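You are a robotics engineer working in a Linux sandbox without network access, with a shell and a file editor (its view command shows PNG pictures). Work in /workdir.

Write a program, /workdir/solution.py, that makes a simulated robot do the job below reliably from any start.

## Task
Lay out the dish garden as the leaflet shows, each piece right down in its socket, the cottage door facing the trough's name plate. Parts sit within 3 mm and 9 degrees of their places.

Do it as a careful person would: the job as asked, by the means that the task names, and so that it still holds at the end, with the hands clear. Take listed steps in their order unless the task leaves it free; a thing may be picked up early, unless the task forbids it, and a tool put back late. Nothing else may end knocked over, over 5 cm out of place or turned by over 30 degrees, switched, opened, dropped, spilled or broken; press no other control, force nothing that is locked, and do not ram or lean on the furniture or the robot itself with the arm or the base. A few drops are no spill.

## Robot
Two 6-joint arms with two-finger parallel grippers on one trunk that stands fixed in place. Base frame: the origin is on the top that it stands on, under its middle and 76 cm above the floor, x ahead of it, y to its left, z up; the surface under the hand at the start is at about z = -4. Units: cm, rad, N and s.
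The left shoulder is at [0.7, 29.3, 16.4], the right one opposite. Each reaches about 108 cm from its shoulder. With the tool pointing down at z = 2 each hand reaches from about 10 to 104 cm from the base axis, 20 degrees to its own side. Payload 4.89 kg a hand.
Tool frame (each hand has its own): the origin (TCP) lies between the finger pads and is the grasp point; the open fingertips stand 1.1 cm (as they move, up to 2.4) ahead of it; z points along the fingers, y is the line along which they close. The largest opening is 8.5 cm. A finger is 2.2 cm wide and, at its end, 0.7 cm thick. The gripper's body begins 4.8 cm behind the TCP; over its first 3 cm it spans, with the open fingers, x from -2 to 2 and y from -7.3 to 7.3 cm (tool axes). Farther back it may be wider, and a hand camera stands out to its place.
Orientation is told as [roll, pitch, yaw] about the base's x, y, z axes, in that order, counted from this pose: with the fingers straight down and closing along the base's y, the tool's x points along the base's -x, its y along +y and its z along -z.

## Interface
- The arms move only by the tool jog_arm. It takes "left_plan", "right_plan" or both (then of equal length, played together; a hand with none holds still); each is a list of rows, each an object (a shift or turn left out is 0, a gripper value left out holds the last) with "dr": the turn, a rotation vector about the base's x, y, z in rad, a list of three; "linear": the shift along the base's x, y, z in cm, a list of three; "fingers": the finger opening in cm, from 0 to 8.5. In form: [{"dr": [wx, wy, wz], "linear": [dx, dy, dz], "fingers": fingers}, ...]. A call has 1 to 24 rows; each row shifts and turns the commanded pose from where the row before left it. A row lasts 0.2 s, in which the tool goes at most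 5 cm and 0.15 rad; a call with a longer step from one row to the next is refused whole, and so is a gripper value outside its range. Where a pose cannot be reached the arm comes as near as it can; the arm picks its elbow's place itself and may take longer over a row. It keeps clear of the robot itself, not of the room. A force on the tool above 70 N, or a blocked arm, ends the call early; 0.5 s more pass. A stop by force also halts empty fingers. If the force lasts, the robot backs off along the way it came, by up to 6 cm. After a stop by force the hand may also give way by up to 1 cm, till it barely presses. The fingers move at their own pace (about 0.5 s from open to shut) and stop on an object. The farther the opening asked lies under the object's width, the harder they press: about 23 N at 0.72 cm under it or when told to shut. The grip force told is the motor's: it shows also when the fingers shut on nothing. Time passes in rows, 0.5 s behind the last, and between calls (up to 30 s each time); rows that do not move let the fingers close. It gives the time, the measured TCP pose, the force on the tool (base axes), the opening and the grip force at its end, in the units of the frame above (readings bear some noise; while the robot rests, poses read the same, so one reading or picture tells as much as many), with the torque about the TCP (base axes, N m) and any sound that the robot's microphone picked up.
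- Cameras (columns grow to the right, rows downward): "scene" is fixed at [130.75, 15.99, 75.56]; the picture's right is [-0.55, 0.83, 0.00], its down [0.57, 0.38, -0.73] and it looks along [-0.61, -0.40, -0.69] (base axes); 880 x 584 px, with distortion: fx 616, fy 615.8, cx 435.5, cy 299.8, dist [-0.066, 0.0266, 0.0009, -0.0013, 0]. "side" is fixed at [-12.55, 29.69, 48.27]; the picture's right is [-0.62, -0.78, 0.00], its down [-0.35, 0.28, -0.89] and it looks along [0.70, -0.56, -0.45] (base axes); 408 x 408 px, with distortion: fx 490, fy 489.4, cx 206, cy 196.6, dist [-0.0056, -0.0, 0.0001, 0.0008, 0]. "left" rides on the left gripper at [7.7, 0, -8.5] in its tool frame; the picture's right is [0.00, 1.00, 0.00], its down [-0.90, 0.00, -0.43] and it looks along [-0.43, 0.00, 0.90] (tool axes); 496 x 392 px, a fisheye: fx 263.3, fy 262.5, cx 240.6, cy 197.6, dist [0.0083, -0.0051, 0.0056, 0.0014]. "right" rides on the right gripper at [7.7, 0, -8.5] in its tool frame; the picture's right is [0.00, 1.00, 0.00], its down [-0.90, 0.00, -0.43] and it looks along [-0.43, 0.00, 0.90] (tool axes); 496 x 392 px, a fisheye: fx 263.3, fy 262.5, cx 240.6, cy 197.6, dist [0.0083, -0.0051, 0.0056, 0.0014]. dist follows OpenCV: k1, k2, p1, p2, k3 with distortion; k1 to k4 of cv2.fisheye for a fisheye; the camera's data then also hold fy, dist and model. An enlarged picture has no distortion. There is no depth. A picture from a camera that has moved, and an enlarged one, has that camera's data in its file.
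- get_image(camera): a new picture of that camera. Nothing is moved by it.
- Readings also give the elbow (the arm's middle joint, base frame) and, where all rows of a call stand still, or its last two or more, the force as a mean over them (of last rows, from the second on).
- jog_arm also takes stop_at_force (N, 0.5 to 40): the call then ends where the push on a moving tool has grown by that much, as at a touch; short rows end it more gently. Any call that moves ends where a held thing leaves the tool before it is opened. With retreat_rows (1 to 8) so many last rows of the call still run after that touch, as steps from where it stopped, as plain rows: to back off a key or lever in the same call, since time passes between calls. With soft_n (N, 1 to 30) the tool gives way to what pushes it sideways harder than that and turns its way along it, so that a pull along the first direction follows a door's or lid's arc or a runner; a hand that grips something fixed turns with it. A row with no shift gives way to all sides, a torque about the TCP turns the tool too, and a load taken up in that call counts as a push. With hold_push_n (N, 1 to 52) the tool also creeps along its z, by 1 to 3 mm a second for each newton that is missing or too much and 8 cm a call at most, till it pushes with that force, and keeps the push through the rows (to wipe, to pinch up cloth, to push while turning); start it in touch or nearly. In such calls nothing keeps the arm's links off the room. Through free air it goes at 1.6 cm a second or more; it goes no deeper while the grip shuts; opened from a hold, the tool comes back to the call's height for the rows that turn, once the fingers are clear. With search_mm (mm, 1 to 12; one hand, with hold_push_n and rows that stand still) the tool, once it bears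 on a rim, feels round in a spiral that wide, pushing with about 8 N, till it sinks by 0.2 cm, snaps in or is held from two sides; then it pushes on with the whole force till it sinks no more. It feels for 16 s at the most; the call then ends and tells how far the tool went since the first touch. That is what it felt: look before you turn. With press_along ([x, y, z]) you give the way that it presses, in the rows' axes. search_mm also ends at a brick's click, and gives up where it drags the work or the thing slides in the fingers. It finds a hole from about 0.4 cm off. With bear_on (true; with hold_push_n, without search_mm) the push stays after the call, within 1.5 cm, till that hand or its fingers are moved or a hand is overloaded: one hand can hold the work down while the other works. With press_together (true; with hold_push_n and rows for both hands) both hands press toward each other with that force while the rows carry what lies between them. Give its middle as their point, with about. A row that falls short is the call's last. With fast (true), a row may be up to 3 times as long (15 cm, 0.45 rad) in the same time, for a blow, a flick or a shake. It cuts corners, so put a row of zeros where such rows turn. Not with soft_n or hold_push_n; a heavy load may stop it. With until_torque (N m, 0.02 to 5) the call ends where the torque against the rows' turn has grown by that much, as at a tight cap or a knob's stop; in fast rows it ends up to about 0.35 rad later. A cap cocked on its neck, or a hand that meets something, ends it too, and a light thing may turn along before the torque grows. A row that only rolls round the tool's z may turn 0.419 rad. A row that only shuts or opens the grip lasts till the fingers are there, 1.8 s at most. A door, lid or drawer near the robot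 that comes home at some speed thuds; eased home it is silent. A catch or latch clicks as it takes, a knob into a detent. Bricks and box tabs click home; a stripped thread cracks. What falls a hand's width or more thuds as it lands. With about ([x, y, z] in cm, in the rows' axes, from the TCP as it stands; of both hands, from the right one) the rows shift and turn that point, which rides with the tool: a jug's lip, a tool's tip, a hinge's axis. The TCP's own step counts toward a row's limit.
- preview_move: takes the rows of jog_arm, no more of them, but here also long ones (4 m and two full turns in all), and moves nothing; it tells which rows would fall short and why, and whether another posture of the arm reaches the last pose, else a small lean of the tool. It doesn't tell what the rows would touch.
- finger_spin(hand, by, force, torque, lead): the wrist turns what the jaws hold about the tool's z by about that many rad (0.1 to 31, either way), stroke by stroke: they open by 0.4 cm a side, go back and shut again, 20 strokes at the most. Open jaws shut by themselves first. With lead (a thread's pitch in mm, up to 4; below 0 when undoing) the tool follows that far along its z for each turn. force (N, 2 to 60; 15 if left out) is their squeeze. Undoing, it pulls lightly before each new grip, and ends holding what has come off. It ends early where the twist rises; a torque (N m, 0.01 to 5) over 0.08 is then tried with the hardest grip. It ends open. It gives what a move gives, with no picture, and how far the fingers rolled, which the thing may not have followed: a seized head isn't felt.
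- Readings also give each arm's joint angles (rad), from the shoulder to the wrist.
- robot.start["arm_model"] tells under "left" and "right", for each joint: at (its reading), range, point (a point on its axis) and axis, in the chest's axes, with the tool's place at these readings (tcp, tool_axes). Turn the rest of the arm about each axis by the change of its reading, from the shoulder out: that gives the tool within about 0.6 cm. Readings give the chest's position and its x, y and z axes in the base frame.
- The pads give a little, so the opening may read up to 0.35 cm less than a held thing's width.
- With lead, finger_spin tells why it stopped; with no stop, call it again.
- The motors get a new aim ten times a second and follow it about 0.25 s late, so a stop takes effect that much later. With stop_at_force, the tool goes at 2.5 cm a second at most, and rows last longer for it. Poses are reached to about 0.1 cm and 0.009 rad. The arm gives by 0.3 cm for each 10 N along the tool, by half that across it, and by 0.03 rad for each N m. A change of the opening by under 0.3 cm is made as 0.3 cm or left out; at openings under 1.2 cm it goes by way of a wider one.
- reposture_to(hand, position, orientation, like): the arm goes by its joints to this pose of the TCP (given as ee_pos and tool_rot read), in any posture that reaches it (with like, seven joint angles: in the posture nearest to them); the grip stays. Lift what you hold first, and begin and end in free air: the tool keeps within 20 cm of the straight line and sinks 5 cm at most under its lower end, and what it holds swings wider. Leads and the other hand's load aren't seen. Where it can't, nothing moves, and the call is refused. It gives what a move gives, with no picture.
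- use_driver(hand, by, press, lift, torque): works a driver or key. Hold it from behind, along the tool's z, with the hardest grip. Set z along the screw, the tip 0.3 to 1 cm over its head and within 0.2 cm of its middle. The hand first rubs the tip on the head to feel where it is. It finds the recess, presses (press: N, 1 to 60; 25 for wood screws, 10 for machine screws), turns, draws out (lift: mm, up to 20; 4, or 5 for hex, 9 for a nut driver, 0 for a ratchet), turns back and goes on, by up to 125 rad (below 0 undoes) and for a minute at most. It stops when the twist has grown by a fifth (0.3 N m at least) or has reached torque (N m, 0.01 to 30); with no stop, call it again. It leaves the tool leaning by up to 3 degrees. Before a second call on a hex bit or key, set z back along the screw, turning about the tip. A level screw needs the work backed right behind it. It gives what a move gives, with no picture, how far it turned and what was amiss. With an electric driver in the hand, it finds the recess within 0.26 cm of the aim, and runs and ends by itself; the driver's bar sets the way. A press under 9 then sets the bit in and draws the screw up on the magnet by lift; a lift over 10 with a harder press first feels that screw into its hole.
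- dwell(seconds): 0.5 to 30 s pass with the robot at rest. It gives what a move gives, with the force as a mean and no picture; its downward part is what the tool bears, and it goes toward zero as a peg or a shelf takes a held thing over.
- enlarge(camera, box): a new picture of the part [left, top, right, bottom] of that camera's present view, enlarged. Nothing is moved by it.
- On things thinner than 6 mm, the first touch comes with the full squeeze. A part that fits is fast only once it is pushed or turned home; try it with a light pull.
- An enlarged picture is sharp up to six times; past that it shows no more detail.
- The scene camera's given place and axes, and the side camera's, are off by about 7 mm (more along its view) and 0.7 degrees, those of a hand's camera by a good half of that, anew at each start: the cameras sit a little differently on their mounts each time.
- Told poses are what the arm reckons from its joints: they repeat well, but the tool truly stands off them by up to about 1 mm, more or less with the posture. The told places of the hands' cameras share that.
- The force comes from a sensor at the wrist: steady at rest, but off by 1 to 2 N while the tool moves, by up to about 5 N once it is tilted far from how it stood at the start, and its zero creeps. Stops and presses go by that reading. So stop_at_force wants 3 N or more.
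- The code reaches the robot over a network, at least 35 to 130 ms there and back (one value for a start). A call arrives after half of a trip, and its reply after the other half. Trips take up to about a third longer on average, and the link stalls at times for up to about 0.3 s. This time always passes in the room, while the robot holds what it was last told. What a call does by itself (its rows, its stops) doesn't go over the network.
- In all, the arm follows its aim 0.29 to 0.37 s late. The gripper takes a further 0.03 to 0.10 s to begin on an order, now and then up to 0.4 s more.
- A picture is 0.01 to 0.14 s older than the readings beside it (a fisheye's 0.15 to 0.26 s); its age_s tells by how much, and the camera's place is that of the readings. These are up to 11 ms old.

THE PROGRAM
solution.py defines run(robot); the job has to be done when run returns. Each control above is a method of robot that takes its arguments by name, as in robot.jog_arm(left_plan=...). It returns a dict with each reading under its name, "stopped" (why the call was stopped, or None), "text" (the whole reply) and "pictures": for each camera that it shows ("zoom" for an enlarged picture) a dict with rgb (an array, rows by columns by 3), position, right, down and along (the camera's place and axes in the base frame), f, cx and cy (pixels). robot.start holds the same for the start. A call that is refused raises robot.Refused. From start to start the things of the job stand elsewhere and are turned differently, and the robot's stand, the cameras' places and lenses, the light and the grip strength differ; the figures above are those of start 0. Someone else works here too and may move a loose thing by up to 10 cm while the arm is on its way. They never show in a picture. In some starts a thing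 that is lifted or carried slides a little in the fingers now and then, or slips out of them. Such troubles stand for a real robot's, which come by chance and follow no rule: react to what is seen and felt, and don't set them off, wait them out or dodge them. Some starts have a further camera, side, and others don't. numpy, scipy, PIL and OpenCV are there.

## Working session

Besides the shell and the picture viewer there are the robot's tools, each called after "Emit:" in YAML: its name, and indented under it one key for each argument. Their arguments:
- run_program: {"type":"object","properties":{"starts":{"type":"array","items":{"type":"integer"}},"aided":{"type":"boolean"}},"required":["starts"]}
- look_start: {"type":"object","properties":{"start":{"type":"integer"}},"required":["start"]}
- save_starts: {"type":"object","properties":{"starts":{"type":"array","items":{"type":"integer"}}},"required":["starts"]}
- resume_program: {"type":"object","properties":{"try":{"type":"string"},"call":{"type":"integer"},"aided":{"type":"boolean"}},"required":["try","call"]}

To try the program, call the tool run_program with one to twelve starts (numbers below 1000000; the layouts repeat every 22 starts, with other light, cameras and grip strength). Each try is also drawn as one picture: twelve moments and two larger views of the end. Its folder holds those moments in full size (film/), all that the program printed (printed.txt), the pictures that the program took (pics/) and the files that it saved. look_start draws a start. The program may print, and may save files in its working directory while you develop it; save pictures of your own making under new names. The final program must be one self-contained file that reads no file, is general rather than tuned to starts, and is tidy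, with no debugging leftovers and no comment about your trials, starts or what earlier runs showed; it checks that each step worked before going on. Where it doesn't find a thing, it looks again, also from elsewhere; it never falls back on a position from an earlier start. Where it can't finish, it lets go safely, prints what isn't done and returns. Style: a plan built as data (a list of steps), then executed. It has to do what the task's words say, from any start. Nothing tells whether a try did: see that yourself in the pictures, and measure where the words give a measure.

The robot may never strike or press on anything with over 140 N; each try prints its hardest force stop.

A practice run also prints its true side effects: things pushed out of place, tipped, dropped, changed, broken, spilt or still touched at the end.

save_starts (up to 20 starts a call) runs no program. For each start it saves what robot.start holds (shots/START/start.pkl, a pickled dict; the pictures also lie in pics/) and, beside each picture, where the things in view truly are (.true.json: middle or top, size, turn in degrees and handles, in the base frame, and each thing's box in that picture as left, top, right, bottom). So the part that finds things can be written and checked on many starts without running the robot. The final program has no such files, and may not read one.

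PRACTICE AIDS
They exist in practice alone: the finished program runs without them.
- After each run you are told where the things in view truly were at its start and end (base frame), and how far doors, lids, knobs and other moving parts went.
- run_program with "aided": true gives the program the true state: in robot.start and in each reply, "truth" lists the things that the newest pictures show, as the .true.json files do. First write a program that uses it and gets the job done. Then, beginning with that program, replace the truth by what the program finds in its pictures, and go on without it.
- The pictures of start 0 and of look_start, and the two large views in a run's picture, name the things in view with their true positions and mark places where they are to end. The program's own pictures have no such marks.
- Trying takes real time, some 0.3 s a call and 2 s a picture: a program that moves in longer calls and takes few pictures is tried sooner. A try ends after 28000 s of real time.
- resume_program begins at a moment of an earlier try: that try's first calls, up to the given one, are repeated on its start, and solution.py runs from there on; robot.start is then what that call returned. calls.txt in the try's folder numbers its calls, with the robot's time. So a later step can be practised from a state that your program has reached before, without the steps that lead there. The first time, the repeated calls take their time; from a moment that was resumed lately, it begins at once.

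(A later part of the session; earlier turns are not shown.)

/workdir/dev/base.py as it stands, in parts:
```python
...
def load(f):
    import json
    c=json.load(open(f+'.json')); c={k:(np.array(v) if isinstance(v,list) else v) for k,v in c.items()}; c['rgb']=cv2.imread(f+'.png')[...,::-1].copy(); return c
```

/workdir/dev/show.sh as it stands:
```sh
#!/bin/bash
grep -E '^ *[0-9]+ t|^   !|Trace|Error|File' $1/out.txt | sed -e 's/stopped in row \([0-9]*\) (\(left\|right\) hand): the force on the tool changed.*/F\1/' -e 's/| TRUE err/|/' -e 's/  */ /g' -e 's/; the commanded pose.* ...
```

Emit:
run_program:
  starts: [88,90,93,96,101,102,104,105,108,109,94,107]
  aided: true

```text
start 88: the program ran to its end; ended at 1357 s after 604 calls; force stops 0; side effects: none; picture: runs/025_start88/film.png
truly, at the start (base frame, cm): cottage middle [48.5, -31.8, -0.7], turned -180.0 degrees; cottage roof middle [61.2, -14.4, -1.1], turned -57.0 degrees; cottage chimney middle [35.3, -23.7, -1.1], turned -9.0 degrees; plug fern middle [102.7, -40.3, -2.5], turned -37.0 degrees; garden toadstool middle [63.3, -4.7, -0.7], turned 103.0 degrees; picket fence middle [40.5, -24.5, -0.8], turned -180.0 degrees; wishing well middle [50.1, -0.9, -1.3], turned -122.0 degrees; plug nerve plant middle [105.8, -18.6, -0.3], turned 171.0 degrees; lantern post middle [53.8, -23.0, -0.6], turned -140.0 degrees; picket fence middle [40.5, -17.4, -0.8], turned 180.0 degrees; garden bridge middle [60.8, -28.3, -0.9], turned 23.0 degrees; lantern firebox middle [94.2, -37.9, -2.9], turned -175.0 degrees; garden toadstool middle [22.4, -23.9, -1.9], turned 147.0 degrees; plug echeveria middle [41.1, -38.5, -1.4], turned -36.0 degrees; lantern roof middle [23.5, -10.3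, -2.9], turned 147.0 degrees; straw beehive middle [81.7, -7.0, -0.8], turned -170.0 degrees
truly, at the end (base frame, cm): cottage middle [88.4, -23.7, 1.9], turned 179.0 degrees; cottage roof middle [88.4, -23.7, 5.0], turned 179.0 degrees; cottage chimney middle [87.2, -23.7, 6.7], turned -91.0 degrees; plug fern middle [81.7, -24.5, 2.3], turned -54.0 degrees; garden toadstool middle [90.8, -17.9, 1.5], turned -50.0 degrees; picket fence middle [83.7, -12.6, 1.4], turned 180.0 degrees; wishing well middle [84.6, -17.6, 2.5], turned 179.0 degrees; plug nerve plant middle [74.0, -24.4, 1.9], turned 6.0 degrees; lantern post middle [69.9, -13.2, 1.6], turned -168.0 degrees; picket fence middle [89.9, -12.7, 1.4], turned -180.0 degrees; garden bridge middle [77.0, -17.8, 1.3], turned -1.0 degrees; lantern firebox middle [69.9, -13.2, 4.2], turned 14.0 degrees; garden toadstool middle [74.3, -12.9, 1.5], turned -7.0 degrees; plug echeveria middle [68.8, -24.8, 2.0], turned -82.0 degrees; lantern roof middle [69.9, -13.3, 5.9], turned -109.0 degrees; straw beehive middle [69.2, -19.0, 1.5], turned 106.0 degrees
Every piece was seen to sit in its place.

start 90: the program ran to its end; ended at 1110 s after 494 calls; force stops 0; side effects: none; picture: runs/025_start90/film.png
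truly, at the start (base frame, cm): cottage middle [48.5, -31.8, -0.7], turned -180.0 degrees; cottage roof middle [40.5, -31.8, -1.1], turned 180.0 degrees; cottage chimney middle [38.5, -37.0, -2.3], turned -140.0 degrees; plug fern middle [94.0, -34.8, 0.1], turned 26.0 degrees; garden toadstool middle [33.7, -13.3, -0.7], turned -172.0 degrees; picket fence middle [40.5, -24.5, -0.8], turned -180.0 degrees; wishing well middle [30.3, -27.0, -0.1], turned -138.0 degrees; plug nerve plant middle [95.1, -1.1, -1.5], turned 28.0 degrees; lantern post middle [56.4, -3.9, -0.6], turned -154.0 degrees; picket fence middle [40.5, -17.4, -0.8], turned 180.0 degrees; garden bridge middle [48.9, -1.9, -2.6], turned -13.0 degrees; lantern firebox middle [105.7, -17.6, -1.6], turned 139.0 degrees; garden toadstool middle [26.4, -17.7, -1.9], turned 109.0 degrees; plug echeveria middle [29.1, -40.6, -1.4], turned 54.0 degrees; lantern roof middle [24.2, -24.0, -2.9], turned 72.0 degrees; straw beehive middle [105.5, -36.6, -2.0], turned 83.0 degrees
truly, at the end (base frame, cm): cottage middle [88.5, -23.8, 1.9], turned -180.0 degrees; cottage roof middle [88.5, -23.8, 5.0], turned 180.0 degrees; cottage chimney middle [87.3, -23.8, 6.7], turned 91.0 degrees; plug fern middle [81.7, -24.7, 2.3], turned -29.0 degrees; garden toadstool middle [90.8, -17.9, 1.5], turned 46.0 degrees; picket fence middle [83.7, -12.7, 1.4], turned 180.0 degrees; wishing well middle [84.6, -17.6, 2.5], turned 0.0 degrees; plug nerve plant middle [73.7, -25.0, 1.9], turned -134.0 degrees; lantern post middle [69.7, -13.5, 1.6], turned -169.0 degrees; picket fence middle [89.8, -12.7, 1.4], turned -179.0 degrees; garden bridge middle [76.9, -18.1, 1.3], turned -180.0 degrees; lantern firebox middle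 [69.7, -13.5, 4.2], turned -25.0 degrees; garden toadstool middle [74.1, -13.1, 1.5], turned 162.0 degrees; plug echeveria middle [69.1, -24.8, 2.0], turned 93.0 degrees; lantern roof middle [69.8, -13.5, 5.9], turned 121.0 degrees; straw beehive middle [69.2, -19.3, 1.5], turned -1.0 degrees
Every piece was seen to sit in its place.

start 93: the program ran to its end; ended at 1168 s after 568 calls; force stops 0; side effects: none; picture: runs/025_start93/film.png
truly, at the start (base frame, cm): cottage middle [43.5, -36.8, -0.7], turned -180.0 degrees; cottage roof middle [52.4, -36.1, -1.1], turned 169.0 degrees; cottage chimney middle [46.1, -25.1, -1.1], turned -31.0 degrees; plug fern middle [100.6, -36.7, 0.1], turned -85.0 degrees; garden toadstool middle [22.1, -33.4, -1.9], turned 79.0 degrees; picket fence middle [35.5, -29.5, -0.8], turned -180.0 degrees; wishing well middle [25.8, -9.1, -0.1], turned -161.0 degrees; plug nerve plant middle [91.4, -46.7, -1.5], turned 0.0 degrees; lantern post middle [37.6, -3.3, -3.0], turned -12.0 degrees; picket fence middle [35.5, -22.4, -0.8], turned -180.0 degrees; garden bridge middle [52.3, -18.6, -0.9], turned -154.0 degrees; lantern firebox middle [70.2, -5.6, -2.9], turned 0.0 degrees; garden toadstool middle [17.9, -27.1, -1.9], turned -149.0 degrees; plug echeveria middle [33.9, -44.3, -1.4], turned -34.0 degrees; lantern roof middle [43.4, -7.2, -2.2], turned 28.0 degrees; straw beehive middle [90.3, -38.6, -0.8], turned -53.0 degrees
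truly, at the end (base frame, cm): cottage middle [83.1, -28.7, 1.9], turned 180.0 degrees; cottage roof middle [83.1, -28.7, 5.0], turned -180.0 degrees; cottage chimney middle [81.9, -28.7, 6.7], turned -180.0 degrees; plug fern middle [76.5, -29.7, 2.3], turned 177.0 degrees; garden toadstool middle [85.4, -22.9, 1.5], turned 108.0 degrees; picket fence middle [78.2, -17.6, 1.4], turned -180.0 degrees; wishing well middle [79.1, -22.6, 2.5], turned 180.0 degrees; plug nerve plant middle [68.6, -29.8, 1.9], turned -42.0 degrees; lantern post middle [64.4, -18.4, 1.6], turned -161.0 degrees; picket fence middle [84.5, -17.7, 1.4], turned 0.0 degrees; garden bridge middle [71.7, -23.0, 1.3], turned 180.0 degrees; lantern firebox middle [64.4, -18.5, 4.2], turned -139.0 degrees; garden toadstool middle [68.8, -18.0, 1.5], turned -114.0 degrees; plug echeveria middle [63.8, -29.7, 2.0], turned 76.0 degrees; lantern roof middle [64.4, -18.5, 5.9], turned 64.0 degrees; straw beehive middle [63.9, -24.3, 1.5], turned -100.0 degrees
echeveria: the fingers closed on nothing
cottage roof: it slipped out of the fingers
Every piece was seen to sit in its place.

start 96: the program ran to its end; ended at 3316 s after 525 calls; force stops 0; side effects: none; picture: runs/025_start96/film.png
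truly, at the start (base frame, cm): cottage middle [45.5, -31.2, -0.7], turned 153.0 degrees; cottage roof middle [21.6, -25.2, -2.1], turned -50.0 degrees; cottage chimney middle [54.8, -28.3, -1.1], turned -44.0 degrees; plug fern middle [103.3, -19.6, -1.1], turned 177.0 degrees; garden toadstool middle [55.9, -8.8, -0.7], turned 16.0 degrees; picket fence middle [35.5, -24.5, -0.8], turned -180.0 degrees; wishing well middle [27.8, -39.5, -1.3], turned -71.0 degrees; plug nerve plant middle [100.3, -6.8, -0.3], turned -27.0 degrees; lantern post middle [51.3, -27.1, -0.6], turned 177.0 degrees; picket fence middle [35.5, -17.4, -0.8], turned -180.0 degrees; garden bridge middle [40.9, -6.1, -0.9], turned -178.0 degrees; lantern firebox middle [91.6, -0.9, -2.9], turned -67.0 degrees; garden toadstool middle [29.7, -0.6, -1.9], turned 21.0 degrees; plug echeveria middle [31.1, -6.4, -0.2], turned 33.0 degrees; lantern roof middle [48.6, -6.7, -1.7], turned 60.0 degrees; straw beehive middle [88.1, -39.9, -2.8], turned 179.0 degrees
truly, at the end (base frame, cm): cottage middle [45.5, -31.2, -0.7], turned 153.0 degrees; cottage roof middle [21.6, -25.2, -2.1], turned -50.0 degrees; cottage chimney middle [54.8, -28.3, -1.1], turned -44.0 degrees; plug fern middle [103.3, -19.6, -1.1], turned 177.0 degrees; garden toadstool middle [55.9, -8.8, -0.7], turned 16.0 degrees; picket fence middle [35.5, -24.5, -0.8], turned -180.0 degrees; wishing well middle [27.8, -39.5, -1.3], turned -71.0 degrees; plug nerve plant middle [68.6, -24.7, 1.9], turned 139.0 degrees; lantern post middle [51.3, -27.1, -0.6], turned 177.0 degrees; picket fence middle [35.5, -17.4, -0.8], turned -180.0 degrees; garden bridge middle [40.9, -6.1, -0.9], turned -178.0 degrees; lantern firebox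 middle [91.6, -0.9, -2.9], turned -67.0 degrees; garden toadstool middle [29.7, -0.6, -1.9], turned 21.0 degrees; plug echeveria middle [64.1, -24.7, 2.0], turned 116.0 degrees; lantern roof middle [48.6, -6.7, -1.7], turned 60.0 degrees; straw beehive middle [88.1, -39.9, -2.8], turned 179.0 degrees
CRASH 
    picture = self.robot.enlarge(camera=name, box=[int(edge) for edge in (*low, *high)])["pictures"]["zoom"]
              ~~~~~~~~~~~~~~~~~~^^^^^^^^^^^^^^^^^^^^^^^^^^^^^^^^^^^^^^^^^^^^^^^^^^^^^^^^
  File "solution.py", line 2542, in call
    raise TimeoutError('dev limit')
TimeoutError: dev limit

start 101: the program ran to its end; ended at 1138 s after 519 calls; force stops 0; side effects: none; picture: runs/025_start101/film.png
truly, at the start (base frame, cm): cottage middle [43.5, -36.8, -0.7], turned -180.0 degrees; cottage roof middle [34.8, -8.6, -1.1], turned 10.0 degrees; cottage chimney middle [26.6, -15.3, -1.1], turned -83.0 degrees; plug fern middle [78.2, -10.1, 0.1], turned -175.0 degrees; garden toadstool middle [40.8, -20.9, -0.7], turned -109.0 degrees; picket fence middle [35.5, -29.5, -0.8], turned -180.0 degrees; wishing well middle [53.1, -36.3, -0.1], turned 57.0 degrees; plug nerve plant middle [100.4, -45.8, -1.5], turned -28.0 degrees; lantern post middle [37.3, -45.9, -1.8], turned 50.0 degrees; picket fence middle [35.5, -22.4, -0.8], turned -180.0 degrees; garden bridge middle [19.8, -42.7, -2.1], turned 52.0 degrees; lantern firebox middle [101.4, -16.1, -1.6], turned -30.0 degrees; garden toadstool middle [28.8, -8.4, -0.7], turned 31.0 degrees; plug echeveria middle [44.0, -9.4, -0.2], turned -27.0 degrees; lantern roof middle [28.0, -42.1, -2.9], turned -121.0 degrees; straw beehive middle [105.9, -22.4, -2.0], turned 143.0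 degrees
truly, at the end (base frame, cm): cottage middle [83.3, -28.6, 1.9], turned 179.0 degrees; cottage roof middle [83.2, -28.7, 5.0], turned 179.0 degrees; cottage chimney middle [82.0, -28.7, 6.7], turned -91.0 degrees; plug fern middle [76.8, -29.6, 2.3], turned 152.0 degrees; garden toadstool middle [85.8, -22.8, 1.5], turned 176.0 degrees; picket fence middle [78.7, -17.4, 1.4], turned 179.0 degrees; wishing well middle [79.5, -22.4, 2.5], turned -1.0 degrees; plug nerve plant middle [68.7, -29.6, 1.9], turned -106.0 degrees; lantern post middle [64.7, -18.0, 1.6], turned 125.0 degrees; picket fence middle [84.9, -17.5, 1.4], turned -1.0 degrees; garden bridge middle [72.0, -22.7, 1.3], turned 179.0 degrees; lantern firebox middle [64.8, -17.9, 4.2], turned 161.0 degrees; garden toadstool middle [69.2, -17.7, 1.5], turned 46.0 degrees; plug echeveria middle [64.0, -29.5, 2.0], turned 25.0 degrees; lantern roof middle [64.8, -17.8, 5.9], turned -28.0 degrees; straw beehive middle [64.2, -23.8, 1.5], turned 31.0 degrees
lantern roof: the hand met something on its way down
lantern roof: the hand met something on its way down
Every piece was seen to sit in its place.

start 102: the program ran to its end; ended at 2144 s after 895 calls; force stops 0; side effects: none; picture: runs/025_start102/film.png
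truly, at the start (base frame, cm): cottage middle [39.7, -39.4, -2.2], turned 12.0 degrees; cottage roof middle [59.0, -26.0, -1.1], turned 43.0 degrees; cottage chimney middle [43.6, -5.5, -1.1], turned 93.0 degrees; plug fern middle [96.3, -40.6, -1.1], turned -152.0 degrees; garden toadstool middle [67.8, -4.9, -0.7], turned 139.0 degrees; picket fence middle [40.5, -24.5, -0.8], turned -180.0 degrees; wishing well middle [48.2, -5.3, -0.1], turned 43.0 degrees; plug nerve plant middle [106.1, -20.0, -0.3], turned 82.0 degrees; lantern post middle [32.5, -19.1, -0.6], turned 178.0 degrees; picket fence middle [40.5, -17.4, -0.8], turned -180.0 degrees; garden bridge middle [48.4, -23.2, -0.9], turned -137.0 degrees; lantern firebox middle [105.1, -27.1, -1.6], turned 142.0 degrees; garden toadstool middle [27.2, -25.5, -1.9], turned -147.0 degrees; plug echeveria middle [30.9, -37.8, -1.4], turned -15.0 degrees; lantern roof middle [55.0, -5.5, -1.7], turned 144.0 degrees; straw beehive middle [87.2, 3.9, -2.8], turned -54.0 degrees
truly, at the end (base frame, cm): cottage middle [88.3, -23.8, 1.9], turned -180.0 degrees; cottage roof middle [65.8, 5.7, -2.3], turned -45.0 degrees; cottage chimney middle [43.6, -5.5, -1.1], turned 93.0 degrees; plug fern middle [81.7, -24.7, 2.3], turned -163.0 degrees; garden toadstool middle [90.6, -17.9, 1.5], turned -168.0 degrees; picket fence middle [83.4, -12.7, 1.4], turned -179.0 degrees; wishing well middle [84.3, -17.6, 2.5], turned 0.0 degrees; plug nerve plant middle [73.7, -24.9, 1.9], turned -73.0 degrees; lantern post middle [69.4, -13.6, 1.6], turned -121.0 degrees; picket fence middle [89.6, -12.7, 1.4], turned -180.0 degrees; garden bridge middle [76.8, -18.2, 1.3], turned -180.0 degrees; lantern firebox middle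 [69.4, -13.6, 4.2], turned 32.0 degrees; garden toadstool middle [74.0, -13.1, 1.5], turned -78.0 degrees; plug echeveria middle [69.0, -25.1, 2.0], turned -9.0 degrees; lantern roof middle [69.4, -13.6, 5.9], turned 112.0 degrees; straw beehive middle [69.0, -19.3, 1.5], turned -20.0 degrees
bridge: the fingers closed on nothing
Not done: cottage roof, chimney

start 104: the program ran to its end; ended at 1099 s after 489 calls; force stops 0; side effects: none; picture: runs/025_start104/film.png
truly, at the start (base frame, cm): cottage middle [35.5, -44.8, -1.9], turned -176.0 degrees; cottage roof middle [53.1, -30.2, -1.1], turned 98.0 degrees; cottage chimney middle [47.6, -29.1, -1.1], turned -71.0 degrees; plug fern middle [99.1, -23.3, 0.1], turned -115.0 degrees; garden toadstool middle [55.4, -35.8, -0.7], turned 89.0 degrees; picket fence middle [35.5, -29.5, -0.8], turned -180.0 degrees; wishing well middle [33.4, -9.7, -0.1], turned -18.0 degrees; plug nerve plant middle [90.7, -43.1, -1.5], turned 126.0 degrees; lantern post middle [20.7, -23.5, -1.8], turned 59.0 degrees; picket fence middle [35.5, -22.4, -0.8], turned -180.0 degrees; garden bridge middle [23.4, -33.6, -2.0], turned 6.0 degrees; lantern firebox middle [71.8, -4.7, -2.9], turned 8.0 degrees; garden toadstool middle [42.2, -5.8, -1.9], turned 11.0 degrees; plug echeveria middle [20.0, -9.6, -1.4], turned -135.0 degrees; lantern roof middle [24.1, -43.2, -2.9], turned 125.0 degrees; straw beehive middle [102.0, -10.0, -2.0], turned 153.0 degrees
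truly, at the end (base frame, cm): cottage middle [83.6, -28.7, 1.9], turned -180.0 degrees; cottage roof middle [83.6, -28.8, 5.0], turned -180.0 degrees; cottage chimney middle [82.4, -28.8, 6.7], turned -90.0 degrees; plug fern middle [76.8, -29.9, 2.3], turned 107.0 degrees; garden toadstool middle [85.8, -22.9, 1.5], turned 116.0 degrees; picket fence middle [78.6, -17.6, 1.4], turned 180.0 degrees; wishing well middle [79.6, -22.5, 2.5], turned 0.0 degrees; plug nerve plant middle [68.8, -29.6, 1.9], turned 73.0 degrees; lantern post middle [64.7, -18.4, 1.6], turned -155.0 degrees; picket fence middle [84.9, -17.7, 1.4], turned 0.0 degrees; garden bridge middle [72.1, -23.1, 1.3], turned 0.0 degrees; lantern firebox middle [64.8, -18.4, 4.2], turned -116.0 degrees; garden toadstool middle [69.2, -18.1, 1.5], turned 30.0 degrees; plug echeveria middle [64.1, -30.1, 2.0], turned -30.0 degrees; lantern roof middle [64.8, -18.5, 5.9], turned -103.0 degrees; straw beehive middle [64.2, -24.3, 1.5], turned 36.0 degrees
chimney: no hand can take it where it lies
Every piece was seen to sit in its place.

start 105: the program ran to its end; ended at 1195 s after 520 calls; force stops 0; side effects: none; picture: runs/025_start105/film.png
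truly, at the start (base frame, cm): cottage middle [43.5, -31.8, -0.7], turned -180.0 degrees; cottage roof middle [33.1, -37.1, -2.1], turned -116.0 degrees; cottage chimney middle [18.9, -15.8, -2.3], turned -123.0 degrees; plug fern middle [92.1, -4.8, 0.1], turned 169.0 degrees; garden toadstool middle [37.2, -13.5, -0.7], turned 128.0 degrees; picket fence middle [35.5, -24.5, -0.8], turned -180.0 degrees; wishing well middle [28.3, -41.7, -2.7], turned 7.0 degrees; plug nerve plant middle [93.2, -27.2, -0.3], turned -91.0 degrees; lantern post middle [36.1, -5.9, -0.6], turned 125.0 degrees; picket fence middle [35.5, -17.4, -0.8], turned -180.0 degrees; garden bridge middle [30.6, -20.4, -0.9], turned -1.0 degrees; lantern firebox middle [72.2, -6.1, -1.6], turned 147.0 degrees; garden toadstool middle [42.6, -4.8, -0.7], turned 120.0 degrees; plug echeveria middle [54.1, -22.0, -0.2], turned -121.0 degrees; lantern roof middle [22.6, -22.7, -2.1], turned 158.0 degrees; straw beehive middle [100.6, -16.7, -0.8], turned -63.0 degrees
truly, at the end (base frame, cm): cottage middle [83.5, -23.7, 1.9], turned -179.0 degrees; cottage roof middle [83.5, -23.7, 5.0], turned 180.0 degrees; cottage chimney middle [82.3, -23.7, 6.7], turned 0.0 degrees; plug fern middle [76.8, -24.8, 2.3], turned 37.0 degrees; garden toadstool middle [85.7, -17.8, 1.5], turned 97.0 degrees; picket fence middle [78.5, -12.7, 1.4], turned -180.0 degrees; wishing well middle [79.5, -17.5, 2.5], turned -1.0 degrees; plug nerve plant middle [68.6, -24.8, 1.9], turned 141.0 degrees; lantern post middle [64.7, -13.6, 1.6], turned 40.0 degrees; picket fence middle [84.8, -12.6, 1.4], turned 0.0 degrees; garden bridge middle [72.0, -18.1, 1.3], turned -180.0 degrees; lantern firebox middle [64.7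, -13.6, 4.2], turned 130.0 degrees; garden toadstool middle [69.1, -13.0, 1.5], turned 157.0 degrees; plug echeveria middle [63.8, -25.0, 2.0], turned -113.0 degrees; lantern roof middle [64.7, -13.6, 5.9], turned -58.0 degrees; straw beehive middle [64.1, -19.3, 1.5], turned 158.0 degrees
Every piece was seen to sit in its place.

start 108: the program ran to its end; ended at 919 s after 453 calls; force stops 0; side effects: none; picture: runs/025_start108/film.png
truly, at the start (base frame, cm): cottage middle [35.9, -42.4, -1.9], turned 4.0 degrees; cottage roof middle [25.1, -6.0, -2.2], turned -160.0 degrees; cottage chimney middle [37.7, -25.6, -1.1], turned -35.0 degrees; plug fern middle [87.4, -38.9, 0.1], turned 21.0 degrees; garden toadstool middle [62.3, -8.8, -0.7], turned 120.0 degrees; picket fence middle [35.5, -29.5, -0.8], turned -180.0 degrees; wishing well middle [49.0, -24.9, -0.1], turned -37.0 degrees; plug nerve plant middle [83.3, -2.6, -2.6], turned -168.0 degrees; lantern post middle [24.9, -39.4, -0.6], turned 133.0 degrees; picket fence middle [35.5, -22.4, -0.8], turned -180.0 degrees; garden bridge middle [43.2, -36.5, -0.9], turned -169.0 degrees; lantern firebox middle [89.7, -10.3, -1.6], turned 155.0 degrees; garden toadstool middle [49.7, -33.1, -0.7], turned 21.0 degrees; plug echeveria middle [49.6, -14.5, -0.2], turned 104.0 degrees; lantern roof middle [18.9, -29.0, -2.9], turned 37.0 degrees; straw beehive middle [71.2, -1.2, -2.8], turned -6.0 degrees
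truly, at the end (base frame, cm): cottage middle [83.5, -28.7, 1.9], turned -180.0 degrees; cottage roof middle [83.5, -28.8, 5.0], turned -179.0 degrees; cottage chimney middle [82.3, -28.8, 6.7], turned 0.0 degrees; plug fern middle [76.6, -29.7, 2.3], turned -28.0 degrees; garden toadstool middle [85.7, -22.9, 1.5], turned 115.0 degrees; picket fence middle [78.5, -17.6, 1.4], turned -180.0 degrees; wishing well middle [79.5, -22.6, 2.5], turned 0.0 degrees; plug nerve plant middle [68.7, -29.7, 1.9], turned 100.0 degrees; lantern post middle [64.6, -18.5, 1.6], turned -30.0 degrees; picket fence middle [84.7, -17.7, 1.4], turned 0.0 degrees; garden bridge middle [72.0, -23.1, 1.3], turned 0.0 degrees; lantern firebox middle [64.7, -18.4, 4.2], turned 41.0 degrees; garden toadstool middle [69.1, -18.1, 1.5], turned 64.0 degrees; plug echeveria middle [64.0, -29.7, 2.0], turned 123.0 degrees; lantern roof middle [64.7, -18.4, 5.9], turned 133.0 degrees; straw beehive middle [64.1, -24.3, 1.5], turned -119.0 degrees
Every piece was seen to sit in its place.

start 109: the program ran to its end; ended at 1172 s after 529 calls; force stops 0; side effects: none; picture: runs/025_start109/film.png
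truly, at the start (base frame, cm): cottage middle [34.9, -44.9, -1.9], turned 83.0 degrees; cottage roof middle [43.7, -35.8, -1.1], turned 172.0 degrees; cottage chimney middle [40.0, -20.8, -1.1], turned -105.0 degrees; plug fern middle [88.6, -4.0, -2.6], turned 169.0 degrees; garden toadstool middle [19.0, -13.4, -1.9], turned -157.0 degrees; picket fence middle [35.5, -29.5, -0.8], turned -180.0 degrees; wishing well middle [48.4, -14.2, -0.1], turned 64.0 degrees; plug nerve plant middle [102.7, -31.5, -1.5], turned -101.0 degrees; lantern post middle [17.9, -29.2, -3.0], turned 149.0 degrees; picket fence middle [35.5, -22.4, -0.8], turned -180.0 degrees; garden bridge middle [38.0, -9.1, -1.5], turned 93.0 degrees; lantern firebox middle [95.8, -41.6, -2.8], turned 38.0 degrees; garden toadstool middle [55.4, -21.9, -0.7], turned -145.0 degrees; plug echeveria middle [24.4, -45.3, -2.6], turned 163.0 degrees; lantern roof middle [24.0, -7.1, -2.2], turned -164.0 degrees; straw beehive middle [96.2, -26.8, -0.8], turned -167.0 degrees
truly, at the end (base frame, cm): cottage middle [83.5, -28.7, 1.9], turned 180.0 degrees; cottage roof middle [83.6, -28.7, 5.0], turned 180.0 degrees; cottage chimney middle [82.4, -28.7, 6.7], turned -91.0 degrees; plug fern middle [76.7, -29.7, 2.3], turned 5.0 degrees; garden toadstool middle [85.9, -22.9, 1.5], turned 157.0 degrees; picket fence middle [78.6, -17.6, 1.4], turned 180.0 degrees; wishing well middle [79.5, -22.6, 2.5], turned 0.0 degrees; plug nerve plant middle [68.7, -29.7, 1.9], turned 138.0 degrees; lantern post middle [64.7, -18.5, 1.6], turned -163.0 degrees; picket fence middle [84.8, -17.6, 1.4], turned 0.0 degrees; garden bridge middle [72.0, -23.1, 1.3], turned 179.0 degrees; lantern firebox middle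 [64.6, -18.5, 4.2], turned -20.0 degrees; garden toadstool middle [69.2, -18.0, 1.5], turned -125.0 degrees; plug echeveria middle [64.1, -30.0, 2.0], turned 3.0 degrees; lantern roof middle [64.6, -18.6, 5.9], turned -13.0 degrees; straw beehive middle [64.2, -24.2, 1.5], turned 120.0 degrees
red toadstool: the fingers closed on nothing
Every piece was seen to sit in its place.

start 94: the program ran to its end; ended at 1102 s after 490 calls; force stops 0; side effects: none; picture: runs/025_start94/film.png
truly, at the start (base frame, cm): cottage middle [47.2, -29.6, -0.7], turned -144.0 degrees; cottage roof middle [39.1, -37.7, -2.3], turned 2.0 degrees; cottage chimney middle [58.4, -21.1, -1.1], turned 57.0 degrees; plug fern middle [104.6, -16.2, 0.1], turned 62.0 degrees; garden toadstool middle [58.3, -13.4, -0.7], turned -104.0 degrees; picket fence middle [40.5, -24.5, -0.8], turned 180.0 degrees; wishing well middle [25.7, -26.8, -1.3], turned 117.0 degrees; plug nerve plant middle [92.1, -39.5, -1.5], turned -48.0 degrees; lantern post middle [55.9, -1.1, -1.8], turned -114.0 degrees; picket fence middle [40.5, -17.4, -0.8], turned 180.0 degrees; garden bridge middle [25.9, -6.9, -2.1], turned 104.0 degrees; lantern firebox middle [109.3, -34.1, -2.8], turned 4.0 degrees; garden toadstool middle [76.6, -0.4, -1.9], turned 46.0 degrees; plug echeveria middle [36.8, -5.3, -0.2], turned 23.0 degrees; lantern roof middle [50.0, -13.0, -1.7], turned -131.0 degrees; straw beehive middle [72.8, -5.2, -0.8], turned -57.0 degrees
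truly, at the end (base frame, cm): cottage middle [88.2, -23.6, 1.9], turned 179.0 degrees; cottage roof middle [88.2, -23.6, 5.0], turned 179.0 degrees; cottage chimney middle [87.0, -23.6, 6.7], turned 0.0 degrees; plug fern middle [81.5, -24.5, 2.3], turned -76.0 degrees; garden toadstool middle [90.6, -17.8, 1.5], turned -82.0 degrees; picket fence middle [83.5, -12.4, 1.4], turned 179.0 degrees; wishing well middle [84.3, -17.5, 2.5], turned 179.0 degrees; plug nerve plant middle [73.6, -24.6, 1.9], turned -93.0 degrees; lantern post middle [69.6, -13.1, 1.6], turned -126.0 degrees; picket fence middle [89.7, -12.6, 1.4], turned 179.0 degrees; garden bridge middle [76.8, -17.9, 1.3], turned 179.0 degrees; lantern firebox middle [69.6, -13.1, 4.2], turned 52.0 degrees; garden toadstool middle [74.1, -12.7, 1.5], turned 15.0 degrees; plug echeveria middle [68.9, -24.5, 2.0], turned 77.0 degrees; lantern roof middle [69.6, -13.2, 5.9], turned -120.0 degrees; straw beehive middle [69.0, -18.8, 1.5], turned -29.0 degrees
Every piece was seen to sit in its place.

start 107: the program ran to its end; ended at 1338 s after 574 calls; force stops 0; side effects: none; picture: runs/025_start107/film.png
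truly, at the start (base frame, cm): cottage middle [40.1, -39.9, -1.9], turned 113.0 degrees; cottage roof middle [32.1, -40.1, -2.3], turned -174.0 degrees; cottage chimney middle [53.0, -29.8, -1.1], turned 163.0 degrees; plug fern middle [105.4, -39.2, -1.1], turned -50.0 degrees; garden toadstool middle [27.8, -24.8, -1.9], turned -134.0 degrees; picket fence middle [40.5, -24.5, -0.8], turned -180.0 degrees; wishing well middle [57.6, -22.9, -0.1], turned -77.0 degrees; plug nerve plant middle [91.3, -5.4, -0.3], turned -48.0 degrees; lantern post middle [37.0, 1.0, -3.0], turned -6.0 degrees; picket fence middle [40.5, -17.4, -0.8], turned -180.0 degrees; garden bridge middle [45.0, -11.4, -0.9], turned 169.0 degrees; lantern firebox middle [108.6, -28.4, -2.8], turned -19.0 degrees; garden toadstool middle [43.6, -4.5, -0.7], turned 126.0 degrees; plug echeveria middle [24.0, -8.8, -1.4], turned -157.0 degrees; lantern roof middle [58.3, -8.1, -1.7], turned -100.0 degrees; straw beehive middle [77.2, -2.2, -2.0], turned 152.0 degrees
truly, at the end (base frame, cm): cottage middle [88.5, -23.7, 1.9], turned 180.0 degrees; cottage roof middle [88.4, -23.6, 5.0], turned 180.0 degrees; cottage chimney middle [87.2, -23.6, 6.7], turned 180.0 degrees; plug fern middle [81.8, -24.5, 2.3], turned -101.0 degrees; garden toadstool middle [90.8, -17.8, 1.5], turned -36.0 degrees; picket fence middle [83.7, -12.6, 1.4], turned 180.0 degrees; wishing well middle [84.5, -17.5, 2.5], turned 179.0 degrees; plug nerve plant middle [73.7, -24.6, 1.9], turned -180.0 degrees; lantern post middle [69.7, -13.3, 1.6], turned 91.0 degrees; picket fence middle [89.9, -12.6, 1.4], turned -180.0 degrees; garden bridge middle [77.1, -17.9, 1.3], turned -180.0 degrees; lantern firebox middle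 [69.7, -13.3, 4.2], turned -178.0 degrees; garden toadstool middle [74.3, -12.9, 1.5], turned 0.0 degrees; plug echeveria middle [68.8, -24.8, 2.0], turned -104.0 degrees; lantern roof middle [69.6, -13.3, 5.9], turned -149.0 degrees; straw beehive middle [69.3, -19.1, 1.5], turned 51.0 degrees
lantern post: it slipped out of the fingers
Every piece was seen to sit in its place.
```

```bash
cd /workdir; python dev/ev.py 025 2>&1 | cut -c1-260; bash dev/show.sh runs/025_start96 170 | head -90
```

```text
025_start101 n16 drift [-0.08  0.32] -1.3deg worst [0.13 0.   0.34] ok | lean [] sound 0  cpu 168.96 real 2308.48 [] 
025_start102 n16 drift [-0.21 -0.06] 0.2deg worst [0.08 0.   0.77] BAD cottage roof d37.10 dz7.3 yaw135 tilt0; cottage chimney d47.20 dz7.8 yaw3 tilt0 | lean [] sound 0  cpu 474.65 real 4194.10 ['cot
025_start104 n16 drift [0.06 0.01] 0.0deg worst [0.09 0.   0.02] ok | lean [('right forearm', '42'), ('right forearm', '52')] sound 0  cpu 210.40 real 2431.13 [] 
025_start105 n16 drift [-0.02  0.  ] 0.4deg worst [0.12 0.   1.39] ok | lean [] sound 0  cpu 231.31 real 2557.15 [] 
025_start107 n16 drift [0.01 0.14] -0.3deg worst [0.13 0.   0.72] ok | lean [] sound 0  cpu 269.38 real 2970.41 [] 
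025_start108 n16 drift [-0.05  0.01] 0.0deg worst [0.09 0.   0.98] ok | lean [] sound 0  cpu 142.69 real 2064.29 [] 
025_start109 n16 drift [0.02 0.02] 0.3deg worst [0.14 0.   1.25] ok | lean [] sound 0  cpu 194.22 real 2607.33 [] 
025_start88 n16 drift [0.02 0.13] -0.8deg worst [0.14 0.   0.83] BAD garden bridge d0.11 dz0.0 yaw0 tilt6 | lean [] sound 0  cpu 289.10 real 2900.36 [] 
025_start90 n16 drift [ 0.01 -0.02] -0.0deg worst [0.11 0.   1.02] ok | lean [] sound 0  cpu 260.22 real 2506.57 [] 
025_start93 n16 drift [-0.35  0.03] -0.0deg worst [0.08 0.   0.02] ok | lean [] sound 0  cpu 225.96 real 2560.18 [] 
025_start94 n16 drift [-0.21  0.24] -0.8deg worst [0.11 0.   0.81] ok | lean [('right forearm', '8'), ('right forearm', '4')] sound 0  cpu 250.58 real 2427.55 [] 
025_start96 n16 drift [ 2.   -2.43] 0.0deg worst [0. 0. 0.] BAD cottage d0.00 dz2.6 yaw27 tilt0; cottage roof d24.64 dz7.1 yaw130 tilt9; cottage chimney d10.89 dz7.8 yaw44 tilt0; plug fern d65.72 dz3.4 yaw0 tilt0; garden toadstool d18.38 dz2.2 yaw0 tilt0; pick
 1 t24 c12 trough [ 74.73 -19.23 0. ] -0.00 5 [array([ 0.55, -0.79, -0.9 ]), array([0., 0., 0.]), array([-0.16, 0.12, 0.33]), array([0., 0., 0.])] 
 2 t60 c25 trough [ 74.77 -19.26 0. ] -0.00 9 [array([ 0.61, -0.79, -0.89]), array([ 0.5 , 0.07, -0.06]), array([-0.16, 0.12, 0.33]), array([0., 0., 0.])] 
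 3 t66 c30 found red toadstool q 0.80 foot [-18.95 10.49 -2.8 ] tilt 0.0 yaw -14 S | [-0.07 0.03 -0. ] tilt 0 yaw 16.0 foot -2.8 REG [('track', 0.89)]
 4 t66 c30 found cottage roof q 0.76 foot [-53.87 -5.91 -4. ] tilt 0.1 yaw 124 S | [-0.7 0.02 -0.25] tilt 9 yaw -50.0 foot -4.3
 5 t66 c30 found echeveria q 0.76 foot [-43.92 12.92 -2.8 ] tilt 0.0 yaw 48 S | [-0.25 0.06 -0. ] tilt 0 yaw 33.0 foot -2.8
 6 t66 c30 found yellow toadstool q 0.74 foot [-49.63 18.4 -4.03] tilt 63.3 yaw -7 | [-2.68 -0.21 -1.19] tilt 0 yaw 21.0 foot -4.0
 7 t66 c30 found bridge q 0.58 foot [-34.92 13.72 -0.42] tilt 67.6 yaw -14 | [0.7 0.42 1.21] tilt 0 yaw -178.0 foot -2.8
 8 t66 c30 found beehive q 0.52 foot [ 12.84 -20.31 -4.08] tilt 19.3 yaw -0 | [0.17 0.16 0.66] tilt 106 yaw 179.0 foot -4.8
 9 t66 c30 found nerve plant q 0.50 foot [27.69 13.07 -0.87] tilt 171.3 yaw 173 | [ 1.81 0.49 -2.99] tilt 0 yaw -27.0 foot -2.8
 10 t66 c30 found fence q 0.44 foot [-28.26 -14.03 -0.15] tilt 114.2 yaw -83 | [ 9.2 -8.55 -0.17] tilt 0 yaw -180.0 foot -2.8
 11 t66 c30 found well q 0.40 foot [-34.9 -15.9 -0.91] tilt 50.8 yaw 69 | [13.96 5.15 2.06] tilt 0 yaw -71.0 foot -4.0
 12 t66 c30 found cottage q 0.36 foot [-29.33 -11.88 -2.8 ] tilt 0.0 yaw -27 S | [-0.06 0.06 0. ] tilt 0 yaw 153.0 foot -2.8
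 13 t66 c30 found firebox q 0.34 foot [-26.01 13.18 -2.8 ] tilt 0.0 yaw -16 S | [-42.84 -5.18 1.3 ] tilt 90 yaw -67.0 foot -4.2
 14 t66 c30 found chimney q 0.27 foot [-10.28 -0.18 0.71] tilt 31.6 yaw 52 | [10.32 9.49 3.26] tilt 0 yaw -44.0 foot -2.8
 15 t110 c38 study nerve plant q 0.79 foot [25.43 12.62 -2.72] tilt 8.5 yaw -157 | [-0.36 -0.1 0.01] tilt 0 yaw -27.0 foot -2.8
 16 t137 c47 study cottage q 0.37 foot [-29.33 -11.92 -2.79] tilt 0.2 yaw -27 | [-0.05 0.02 0.01] tilt 0 yaw 153.0 foot -2.8
 17 t137 c47 found lantern post q 0.59 foot [-23.48 -7.86 -2.79] tilt 0.0 yaw 14 S | [-0. -0.02 -0.04] tilt 0 yaw 177.0 foot -2.8
 18 t137 c47 found cottage q 0.37 foot [-27.36 -13.01 -2.8 ] tilt 0.1 yaw 151 S | [ 1.91 -1.07 0. ] tilt 0 yaw 153.0 foot -2.8
 19 t137 c47 found lantern roof q 0.29 foot [-16.42 -7.99 0.59] tilt 0.0 yaw -9 S | [ 9.75 -20.55 3.39] tilt 0 yaw 60.0 foot -2.8
 20 t182 c54 study cottage q 0.49 foot [-28.89 -12.08 -2.82] tilt 0.1 yaw -28 S | [ 0.38 -0.14 -0.02] tilt 0 yaw 153.0 foot -2.8
 21 t182 c54 found fence q 0.51 foot [-29.95 -14.63 -2.3 ] tilt 31.8 yaw 127 | [10.34 -9.13 0.2 ] tilt 0 yaw -180.0 foot -2.8
 22 t220 c59 study chimney q 0.03 foot [-10.4 0.01 0.95] tilt 32.6 yaw 54 | [10.29 9.62 3.48] tilt 0 yaw -44.0 foot -2.8
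 23 t220 c59 found chimney q 0.34 foot [-32.24 -10.55 -1.9 ] tilt 87.2 yaw 68 | [-10.67 -2.09 -0.72] tilt 0 yaw -44.0 foot -2.8
 24 t264 c66 study chimney q 0.16 foot [-30.39 -10.08 0.06] tilt 86.6 yaw 67 | [-8.84 -1.67 1.26] tilt 0 yaw -44.0 foot -2.8
 25 t314 c74 study beehive q 0.81 foot [ 13.32 -18.72 -2.21] tilt 106.8 yaw 126 | [ 0.08 -0.04 -0. ] tilt 106 yaw 179.0 foot -4.8
 26 t324 c79 study bridge q 0.79 foot [-33.87 13.13 -2.79] tilt 0.0 yaw 2 S | [-0. -0.03 0.01] tilt 0 yaw -178.0 foot -2.8
 27 t335 c84 study well q 0.24 foot [-33.73 -16.56 -0.81] tilt 56.9 yaw 141 | [15.31 4.48 1.94] tilt 0 yaw -71.0 foot -4.0
 28 t371 c89 study yellow toadstool q 0.75 foot [-45.03 18.65 -3.99] tilt 0.0 yaw -14 S | [ 0.04 -0.01 0.01] tilt 0 yaw 21.0 foot -4.0
 29 t378 c94 study fence q 0.52 foot [-26.47 -12.85 -0.34] tilt 83.1 yaw -44 | [11.72 -9.28 0.71] tilt 0 yaw -180.0 foot -2.8
 30 t378 c94 found fence q 0.38 foot [-24.11 -14.42 -2.59] tilt 79.3 yaw -113 | [13.34 -8.45 -1.42] tilt 0 yaw -180.0 foot -2.8
 31 t378 c94 found well q 0.27 foot [-30.18 -10.89 2.53] tilt 159.3 yaw 58 | [17.25 8.52 1.36] tilt 0 yaw -71.0 foot -4.0
 32 t410 c100 study well q 0.34 foot [-29.76 -15.59 -0. ] tilt 26.2 yaw 56 | [17.07 5.81 3.68] tilt 0 yaw -71.0 foot -4.0
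 33 t456 c107 study fence q 0.27 foot [-28.1 -14.74 0.03] tilt 103.9 yaw 115 | [12.33 -7.95 0.35] tilt 0 yaw -180.0 foot -2.8
 34 t490 c112 study fence q 0.41 foot [-28.37 -10.24 1.34] tilt 90.6 yaw -27 | [ 9.99 -6.78 2.12] tilt 0 yaw -180.0 foot -2.8
 35 t536 c119 study lantern post q 0.60 foot [-23.49 -7.84 -2.8 ] tilt 0.0 yaw 1 S | [-0.01 -0. -0.05] tilt 0 yaw 177.0 foot -2.8
 36 t556 c126 study firebox q 0.44 foot [-25.84 13.04 -2.8 ] tilt 0.0 yaw -2 S | [-42.67 -5.32 1.3 ] tilt 90 yaw -67.0 foot -4.2
 37 t556 c126 found firebox q 0.32 foot [6.64 6.8 1.94] tilt 93.8 yaw 109 | [ -9. -11.67 4.77] tilt 90 yaw -67.0 foot -4.2
 38 t600 c133 study firebox q 0.13 foot [8.61 6.94 1.92] tilt 87.4 yaw 131 | [ -9.41 -11.33 4.88] tilt 90 yaw -67.0 foot -4.2
 39 t642 c139 study lantern roof q 0.03 foot [-13.81 -5.72 0.5 ] tilt 7.8 yaw -7 | [ 12.48 -18.2 3.29] tilt 0 yaw 60.0 foot -2.8
 40 t642 c139 found chimney q 0.75 foot [-19.97 -9.03 -2.8 ] tilt 0.0 yaw 46 S | [ 0. 0.01 -0. ] tilt 0 yaw -44.0 foot -2.8
 41 t677 c141 found well q 0.62 foot [-46.99 -20.19 -3.99] tilt 0.1 yaw 110 S | [-0.02 0.05 -0.04] tilt 0 yaw -71.0 foot -4.0
 42 t704 c146 study well q 0.68 foot [-46.99 -20.21 -3.99] tilt 0.1 yaw 109 S | [-0.02 0.03 -0.04] tilt 0 yaw -71.0 foot -4.0
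 43 t750 c153 found lantern roof q 0.29 foot [-29.67 14.43 1.68] tilt 151.4 yaw 2 | [-4.03 1.87 2.41] tilt 0 yaw 60.0 foot -2.8
 44 t770 c158 study lantern roof q 0.32 foot [-26.5 12.73 -1.16] tilt 134.7 yaw -27 | [-1.04 0.5 -0.24] tilt 0 yaw 60.0 foot -2.8
 45 t770 c158 found lantern roof q 0.71 foot [-26.26 12.6 -2.81] tilt 0.0 yaw -13 S | [-0.09 0.03 -0.01] tilt 0 yaw 60.0 foot -2.8
 46 t798 c163 study lantern roof q 0.54 foot [-26.19 12.56 -2.8 ] tilt 0.0 yaw 10 S | [-0.02 -0. -0. ] tilt 0 yaw 60.0 foot -2.8
 47 t832 c165 found fence q 0.60 foot [-39.31 -5.17 -2.8 ] tilt 0.0 yaw 0 S | [-0.04 0.07 -0. ] tilt 0 yaw -180.0 foot -2.8
 48 t832 c165 found fence q 0.60 foot [-39.3 1.93 -2.79] tilt 0.0 yaw -0 S | [-0.03 0.07 0.01] tilt 0 yaw -180.0 foot -2.8
 49 t856 c170 study fence q 0.58 foot [-39.3 -5.2 -2.79] tilt 0.1 yaw -0 S | [-0.03 0.04 0.01] tilt 0 yaw -180.0 foot -2.8
 50 t870 c176 study fence q 0.52 foot [-39.37 1.86 -2.8 ] tilt 0.0 yaw 0 S | [-0.1 -0.01 0. ] tilt 0 yaw -180.0 foot -2.8
 51 t978 c184 found fern q 0.44 foot [28.29 -0.13 -4.01] tilt 0.0 yaw -38 S | [-0.24 0.21 0.04] tilt 0 yaw 177.0 foot -4.0
 52 t1029 c196 study fern q 0.55 foot [28.41 -0.43 -4. ] tilt 0.1 yaw 8 S | [-0.12 -0.09 0.05] tilt 0 yaw 177.0 foot -4.0
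 53 t1269 c232 found cottage q 0.60 foot [-35.99 40.75 0.19] tilt 111.3 yaw -91 | [-4.99 53.59 0.13] tilt 0 yaw 153.0 foot -2.8 REG [('track', 0.89)]
 54 t1269 c232 found firebox q 0.57 foot [-28.99 42.73 -2.83] tilt 86.4 yaw 145 | [-46.99 24.13 0.14] tilt 90 yaw -67.0 foot -4.2
 55 t1298 c237 study cottage q 0.00 
 56 t1298 c237 found cottage q 0.57 foot [-33.63 43.49 -4. ] tilt 0.1 yaw -50 S | [-4.36 55.43 -1.2 ] tilt 0 yaw 153.0 foot -2.8
 57 t1332 c244 study cottage q 0.00 
 58 t1366 c251 study firebox q 0.00 
 59 t1416 c255 found cottage q 0.56 foot [19.91 40.3 0.09] tilt 109.5 yaw 128 | [50.96 53.12 0.09] tilt 0 yaw 153.0 foot -2.8
 60 t1416 c255 found firebox q 0.55 foot [ 9.05 42.63 -2.73] tilt 84.5 yaw -143 | [-8.97 24.14 0.28] tilt 90 yaw -67.0 foot -4.2
 61 t1450 c261 study cottage q 0.00 
 62 t1478 c266 study firebox q 0.00 
 63 t1516 c269 found cottage q 0.61 foot [11.14 43.67 -2.83] tilt 47.6 yaw 4 | [40.61 54.07 -0.71] tilt 0 yaw 153.0 foot -2.8
 64 t1551 c275 study cottage q 0.00 
 65 t1551 c275 found firebox q 0.62 foot [15.21 18.7 -2.6 ] tilt 89.9 yaw -62 | [-0.5 0.77 0.3 ] tilt 90 yaw -67.0 foot -4.2
 66 t1551 c275 found fern q 0.34 foot [25.98 3.71 -1.42] tilt 90.2 yaw 175 | [-2.22 6.98 -0.33] tilt 0 yaw 177.0 foot -4.0
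 67 t1551 c275 found cottage q 0.62 foot [24.45 43.69 -3.99] tilt 0.0 yaw -20 S | [53.72 55.63 -1.19] tilt 0 yaw 153.0 foot -2.8
 68 t1601 c282 study fern q 0.32 foot [27.88 1.62 -1.57] tilt 50.3 yaw 95 | [-0.36 4.21 1.41] tilt 0 yaw 177.0 foot -4.0
 69 t1619 c287 study cottage q 0.01 foot [26.94 42.27 -3.75] tilt 6.1 yaw 64 | [56.17 54.42 -0.97] tilt 0 yaw 153.0 foot -2.8
 70 t1619 c287 found cottage q 0.60 foot [13.46 41.31 0.89] tilt 130.9 yaw 134 | [43.38 54.7 0.21] tilt 0 yaw 153.0 foot -2.8
 71 t1650 c292 study cottage q 0.00 
 72 t1686 c297 study firebox q 0.62 foot [15.61 17.91 -2.78] tilt 89.6 yaw 109 | [-0.11 0.02 0.13] tilt 90 yaw -67.0 foot -4.2
 73 t1724 c301 found cottage q 0.57 foot [27.25 39.91 0.45] tilt 130.6 yaw 178 | [56.6 53.44 -0.22] tilt 0 yaw 153.0 foot -2.8
 74 t1755 c305 study cottage q 0.00 
 75 t1793 c308 found cottage q 0.60 foot [32.82 43.58 -3.99] tilt 0.0 yaw -3 S | [62.1 55.52 -1.19] tilt 0 yaw 153.0 foot -2.8
 76 t1820 c312 study cottage q 0.04 foot [30.37 42.99 -4.38] tilt 1.8 yaw 86 | [59.69 54.88 -1.58] tilt 0 yaw 153.0 foot -2.8
 77 t1896 c320 found cottage q 0.59 foot [29.43 40.29 -0.58] tilt 109.2 yaw 65 | [60.45 51.27 -0.57] tilt 0 yaw 153.0 foot -2.8
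 78 t1930 c325 study cottage q 0.00 
 79 t1930 c325 found cottage q 0.58 foot [18.35 43.7 -4. ] tilt 0.0 yaw -11 S | [47.62 55.63 -1.2 ] tilt 0 yaw 153.0 foot -2.8
 80 t1965 c330 study cottage q 0.00 
 81 t2009 c334 found cottage q 0.62 foot [30.26 36.89 0.36] tilt 114.9 yaw 52 | [60.75 47.36 0.18] tilt 0 yaw 153.0 foot -2.8
 82 t2056 c340 study cottage q 0.00 
 83 t2056 c340 found cottage q 0.58 foot [30.28 33.62 0.37] tilt 115.1 yaw 52 | [60.78 44.1 0.18] tilt 0 yaw 153.0 foot -2.8
 84 t2091 c344 study cottage q 0.00 
 85 t2091 c344 found cottage q 0.56 foot [30.28 30.06 0.34] tilt 114.9 yaw -126 | [60.84 40.6 0.16] tilt 0 yaw 153.0 foot -2.8
 86 t2125 c349 study cottage q 0.00 
 87 t2216 c358 move echeveria left seat w2.40 cost 1.5 tilts 20/20 cam low tip-foot [-0.54 -0.15 1.89] 
 88 t2244 c363 confirm echeveria q 0.91 foot [-43.98 12.87 -2.8 ] tilt 0.0 yaw 7 S True | [-0.3 0. 0. ] tilt 0 yaw 33.0 foot -2.8
 89 t2244 c363 move echeveria left seat w2.40 cost 1.1 tilts 20/20 cam low tip-foot [-0.28 -0.49 1.89] 
 90 t2256 c367 gripped 2.72 2.40 [0.8, -0.5, 0.6] 
```

```bash
cd /workdir; ls runs/025_start96/*.jpg | head -30; python - <<'E'
import cv2,numpy as np,pickle
d='/workdir/runs/025_start96/'
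ims=[cv2.imread(d+f) for f in ('n016_study.jpg','n020_study.jpg','n049_study.jpg')]
w=max(i.shape[1] for i in ims)
cv2.imwrite('/workdir/v/a.jpg',np.vstack([np.pad(i,((0,0),(0,w-i.shape[1]),(0,0))) for i in ims]))
p=pickle.load(open(d+'n016_study.pkl','rb'))
print([(v['cam'],v['cast']) for v in p['views']])
p=pickle.load(open(d+'n025_study.pkl','rb'))
print([(v['cam'],v['cast']) for v in p['views']])
E
```

```text
runs/025_start96/n015_study.jpg
runs/025_start96/n016_study.jpg
runs/025_start96/n020_study.jpg
runs/025_start96/n022_study.jpg
runs/025_start96/n024_study.jpg
runs/025_start96/n025_study.jpg
runs/025_start96/n026_study.jpg
runs/025_start96/n027_study.jpg
runs/025_start96/n028_study.jpg
runs/025_start96/n029_study.jpg
runs/025_start96/n032_study.jpg
runs/025_start96/n033_study.jpg
runs/025_start96/n034_study.jpg
runs/025_start96/n035_study.jpg
runs/025_start96/n036_study.jpg
runs/025_start96/n038_study.jpg
runs/025_start96/n039_study.jpg
runs/025_start96/n042_study.jpg
runs/025_start96/n044_study.jpg
runs/025_start96/n046_study.jpg
runs/025_start96/n049_study.jpg
runs/025_start96/n050_study.jpg
runs/025_start96/n052_study.jpg
runs/025_start96/n055_study.jpg
runs/025_start96/n057_study.jpg
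runs/025_start96/n058_study.jpg
runs/025_start96/n061_study.jpg
runs/025_start96/n062_study.jpg
runs/025_start96/n064_study.jpg
runs/025_start96/n068_study.jpg
[('right', array([ 0.20441785, -0.04716082,  0.03964125], dtype=float32)), ('right', array([ 0.20441785, -0.04716082,  0.03964125], dtype=float32)), ('scene', array([ 0.32837167, -0.15256043,  0.04889165], dtype=float32)), ('right', array([ 0.20441785, -0.04716082,  0.03964125], dtype=float32))]
[('right', array([ 0.20441785, -0.04716082,  0.03964125], dtype=float32)), ('right', array([ 0.20441785, -0.04716082,  0.03964125], dtype=float32)), ('scene', array([ 0.32837167, -0.15256043,  0.04889165], dtype=float32)), ('right', array([ 0.20441785, -0.04716082,  0.03964125], dtype=float32))]
```

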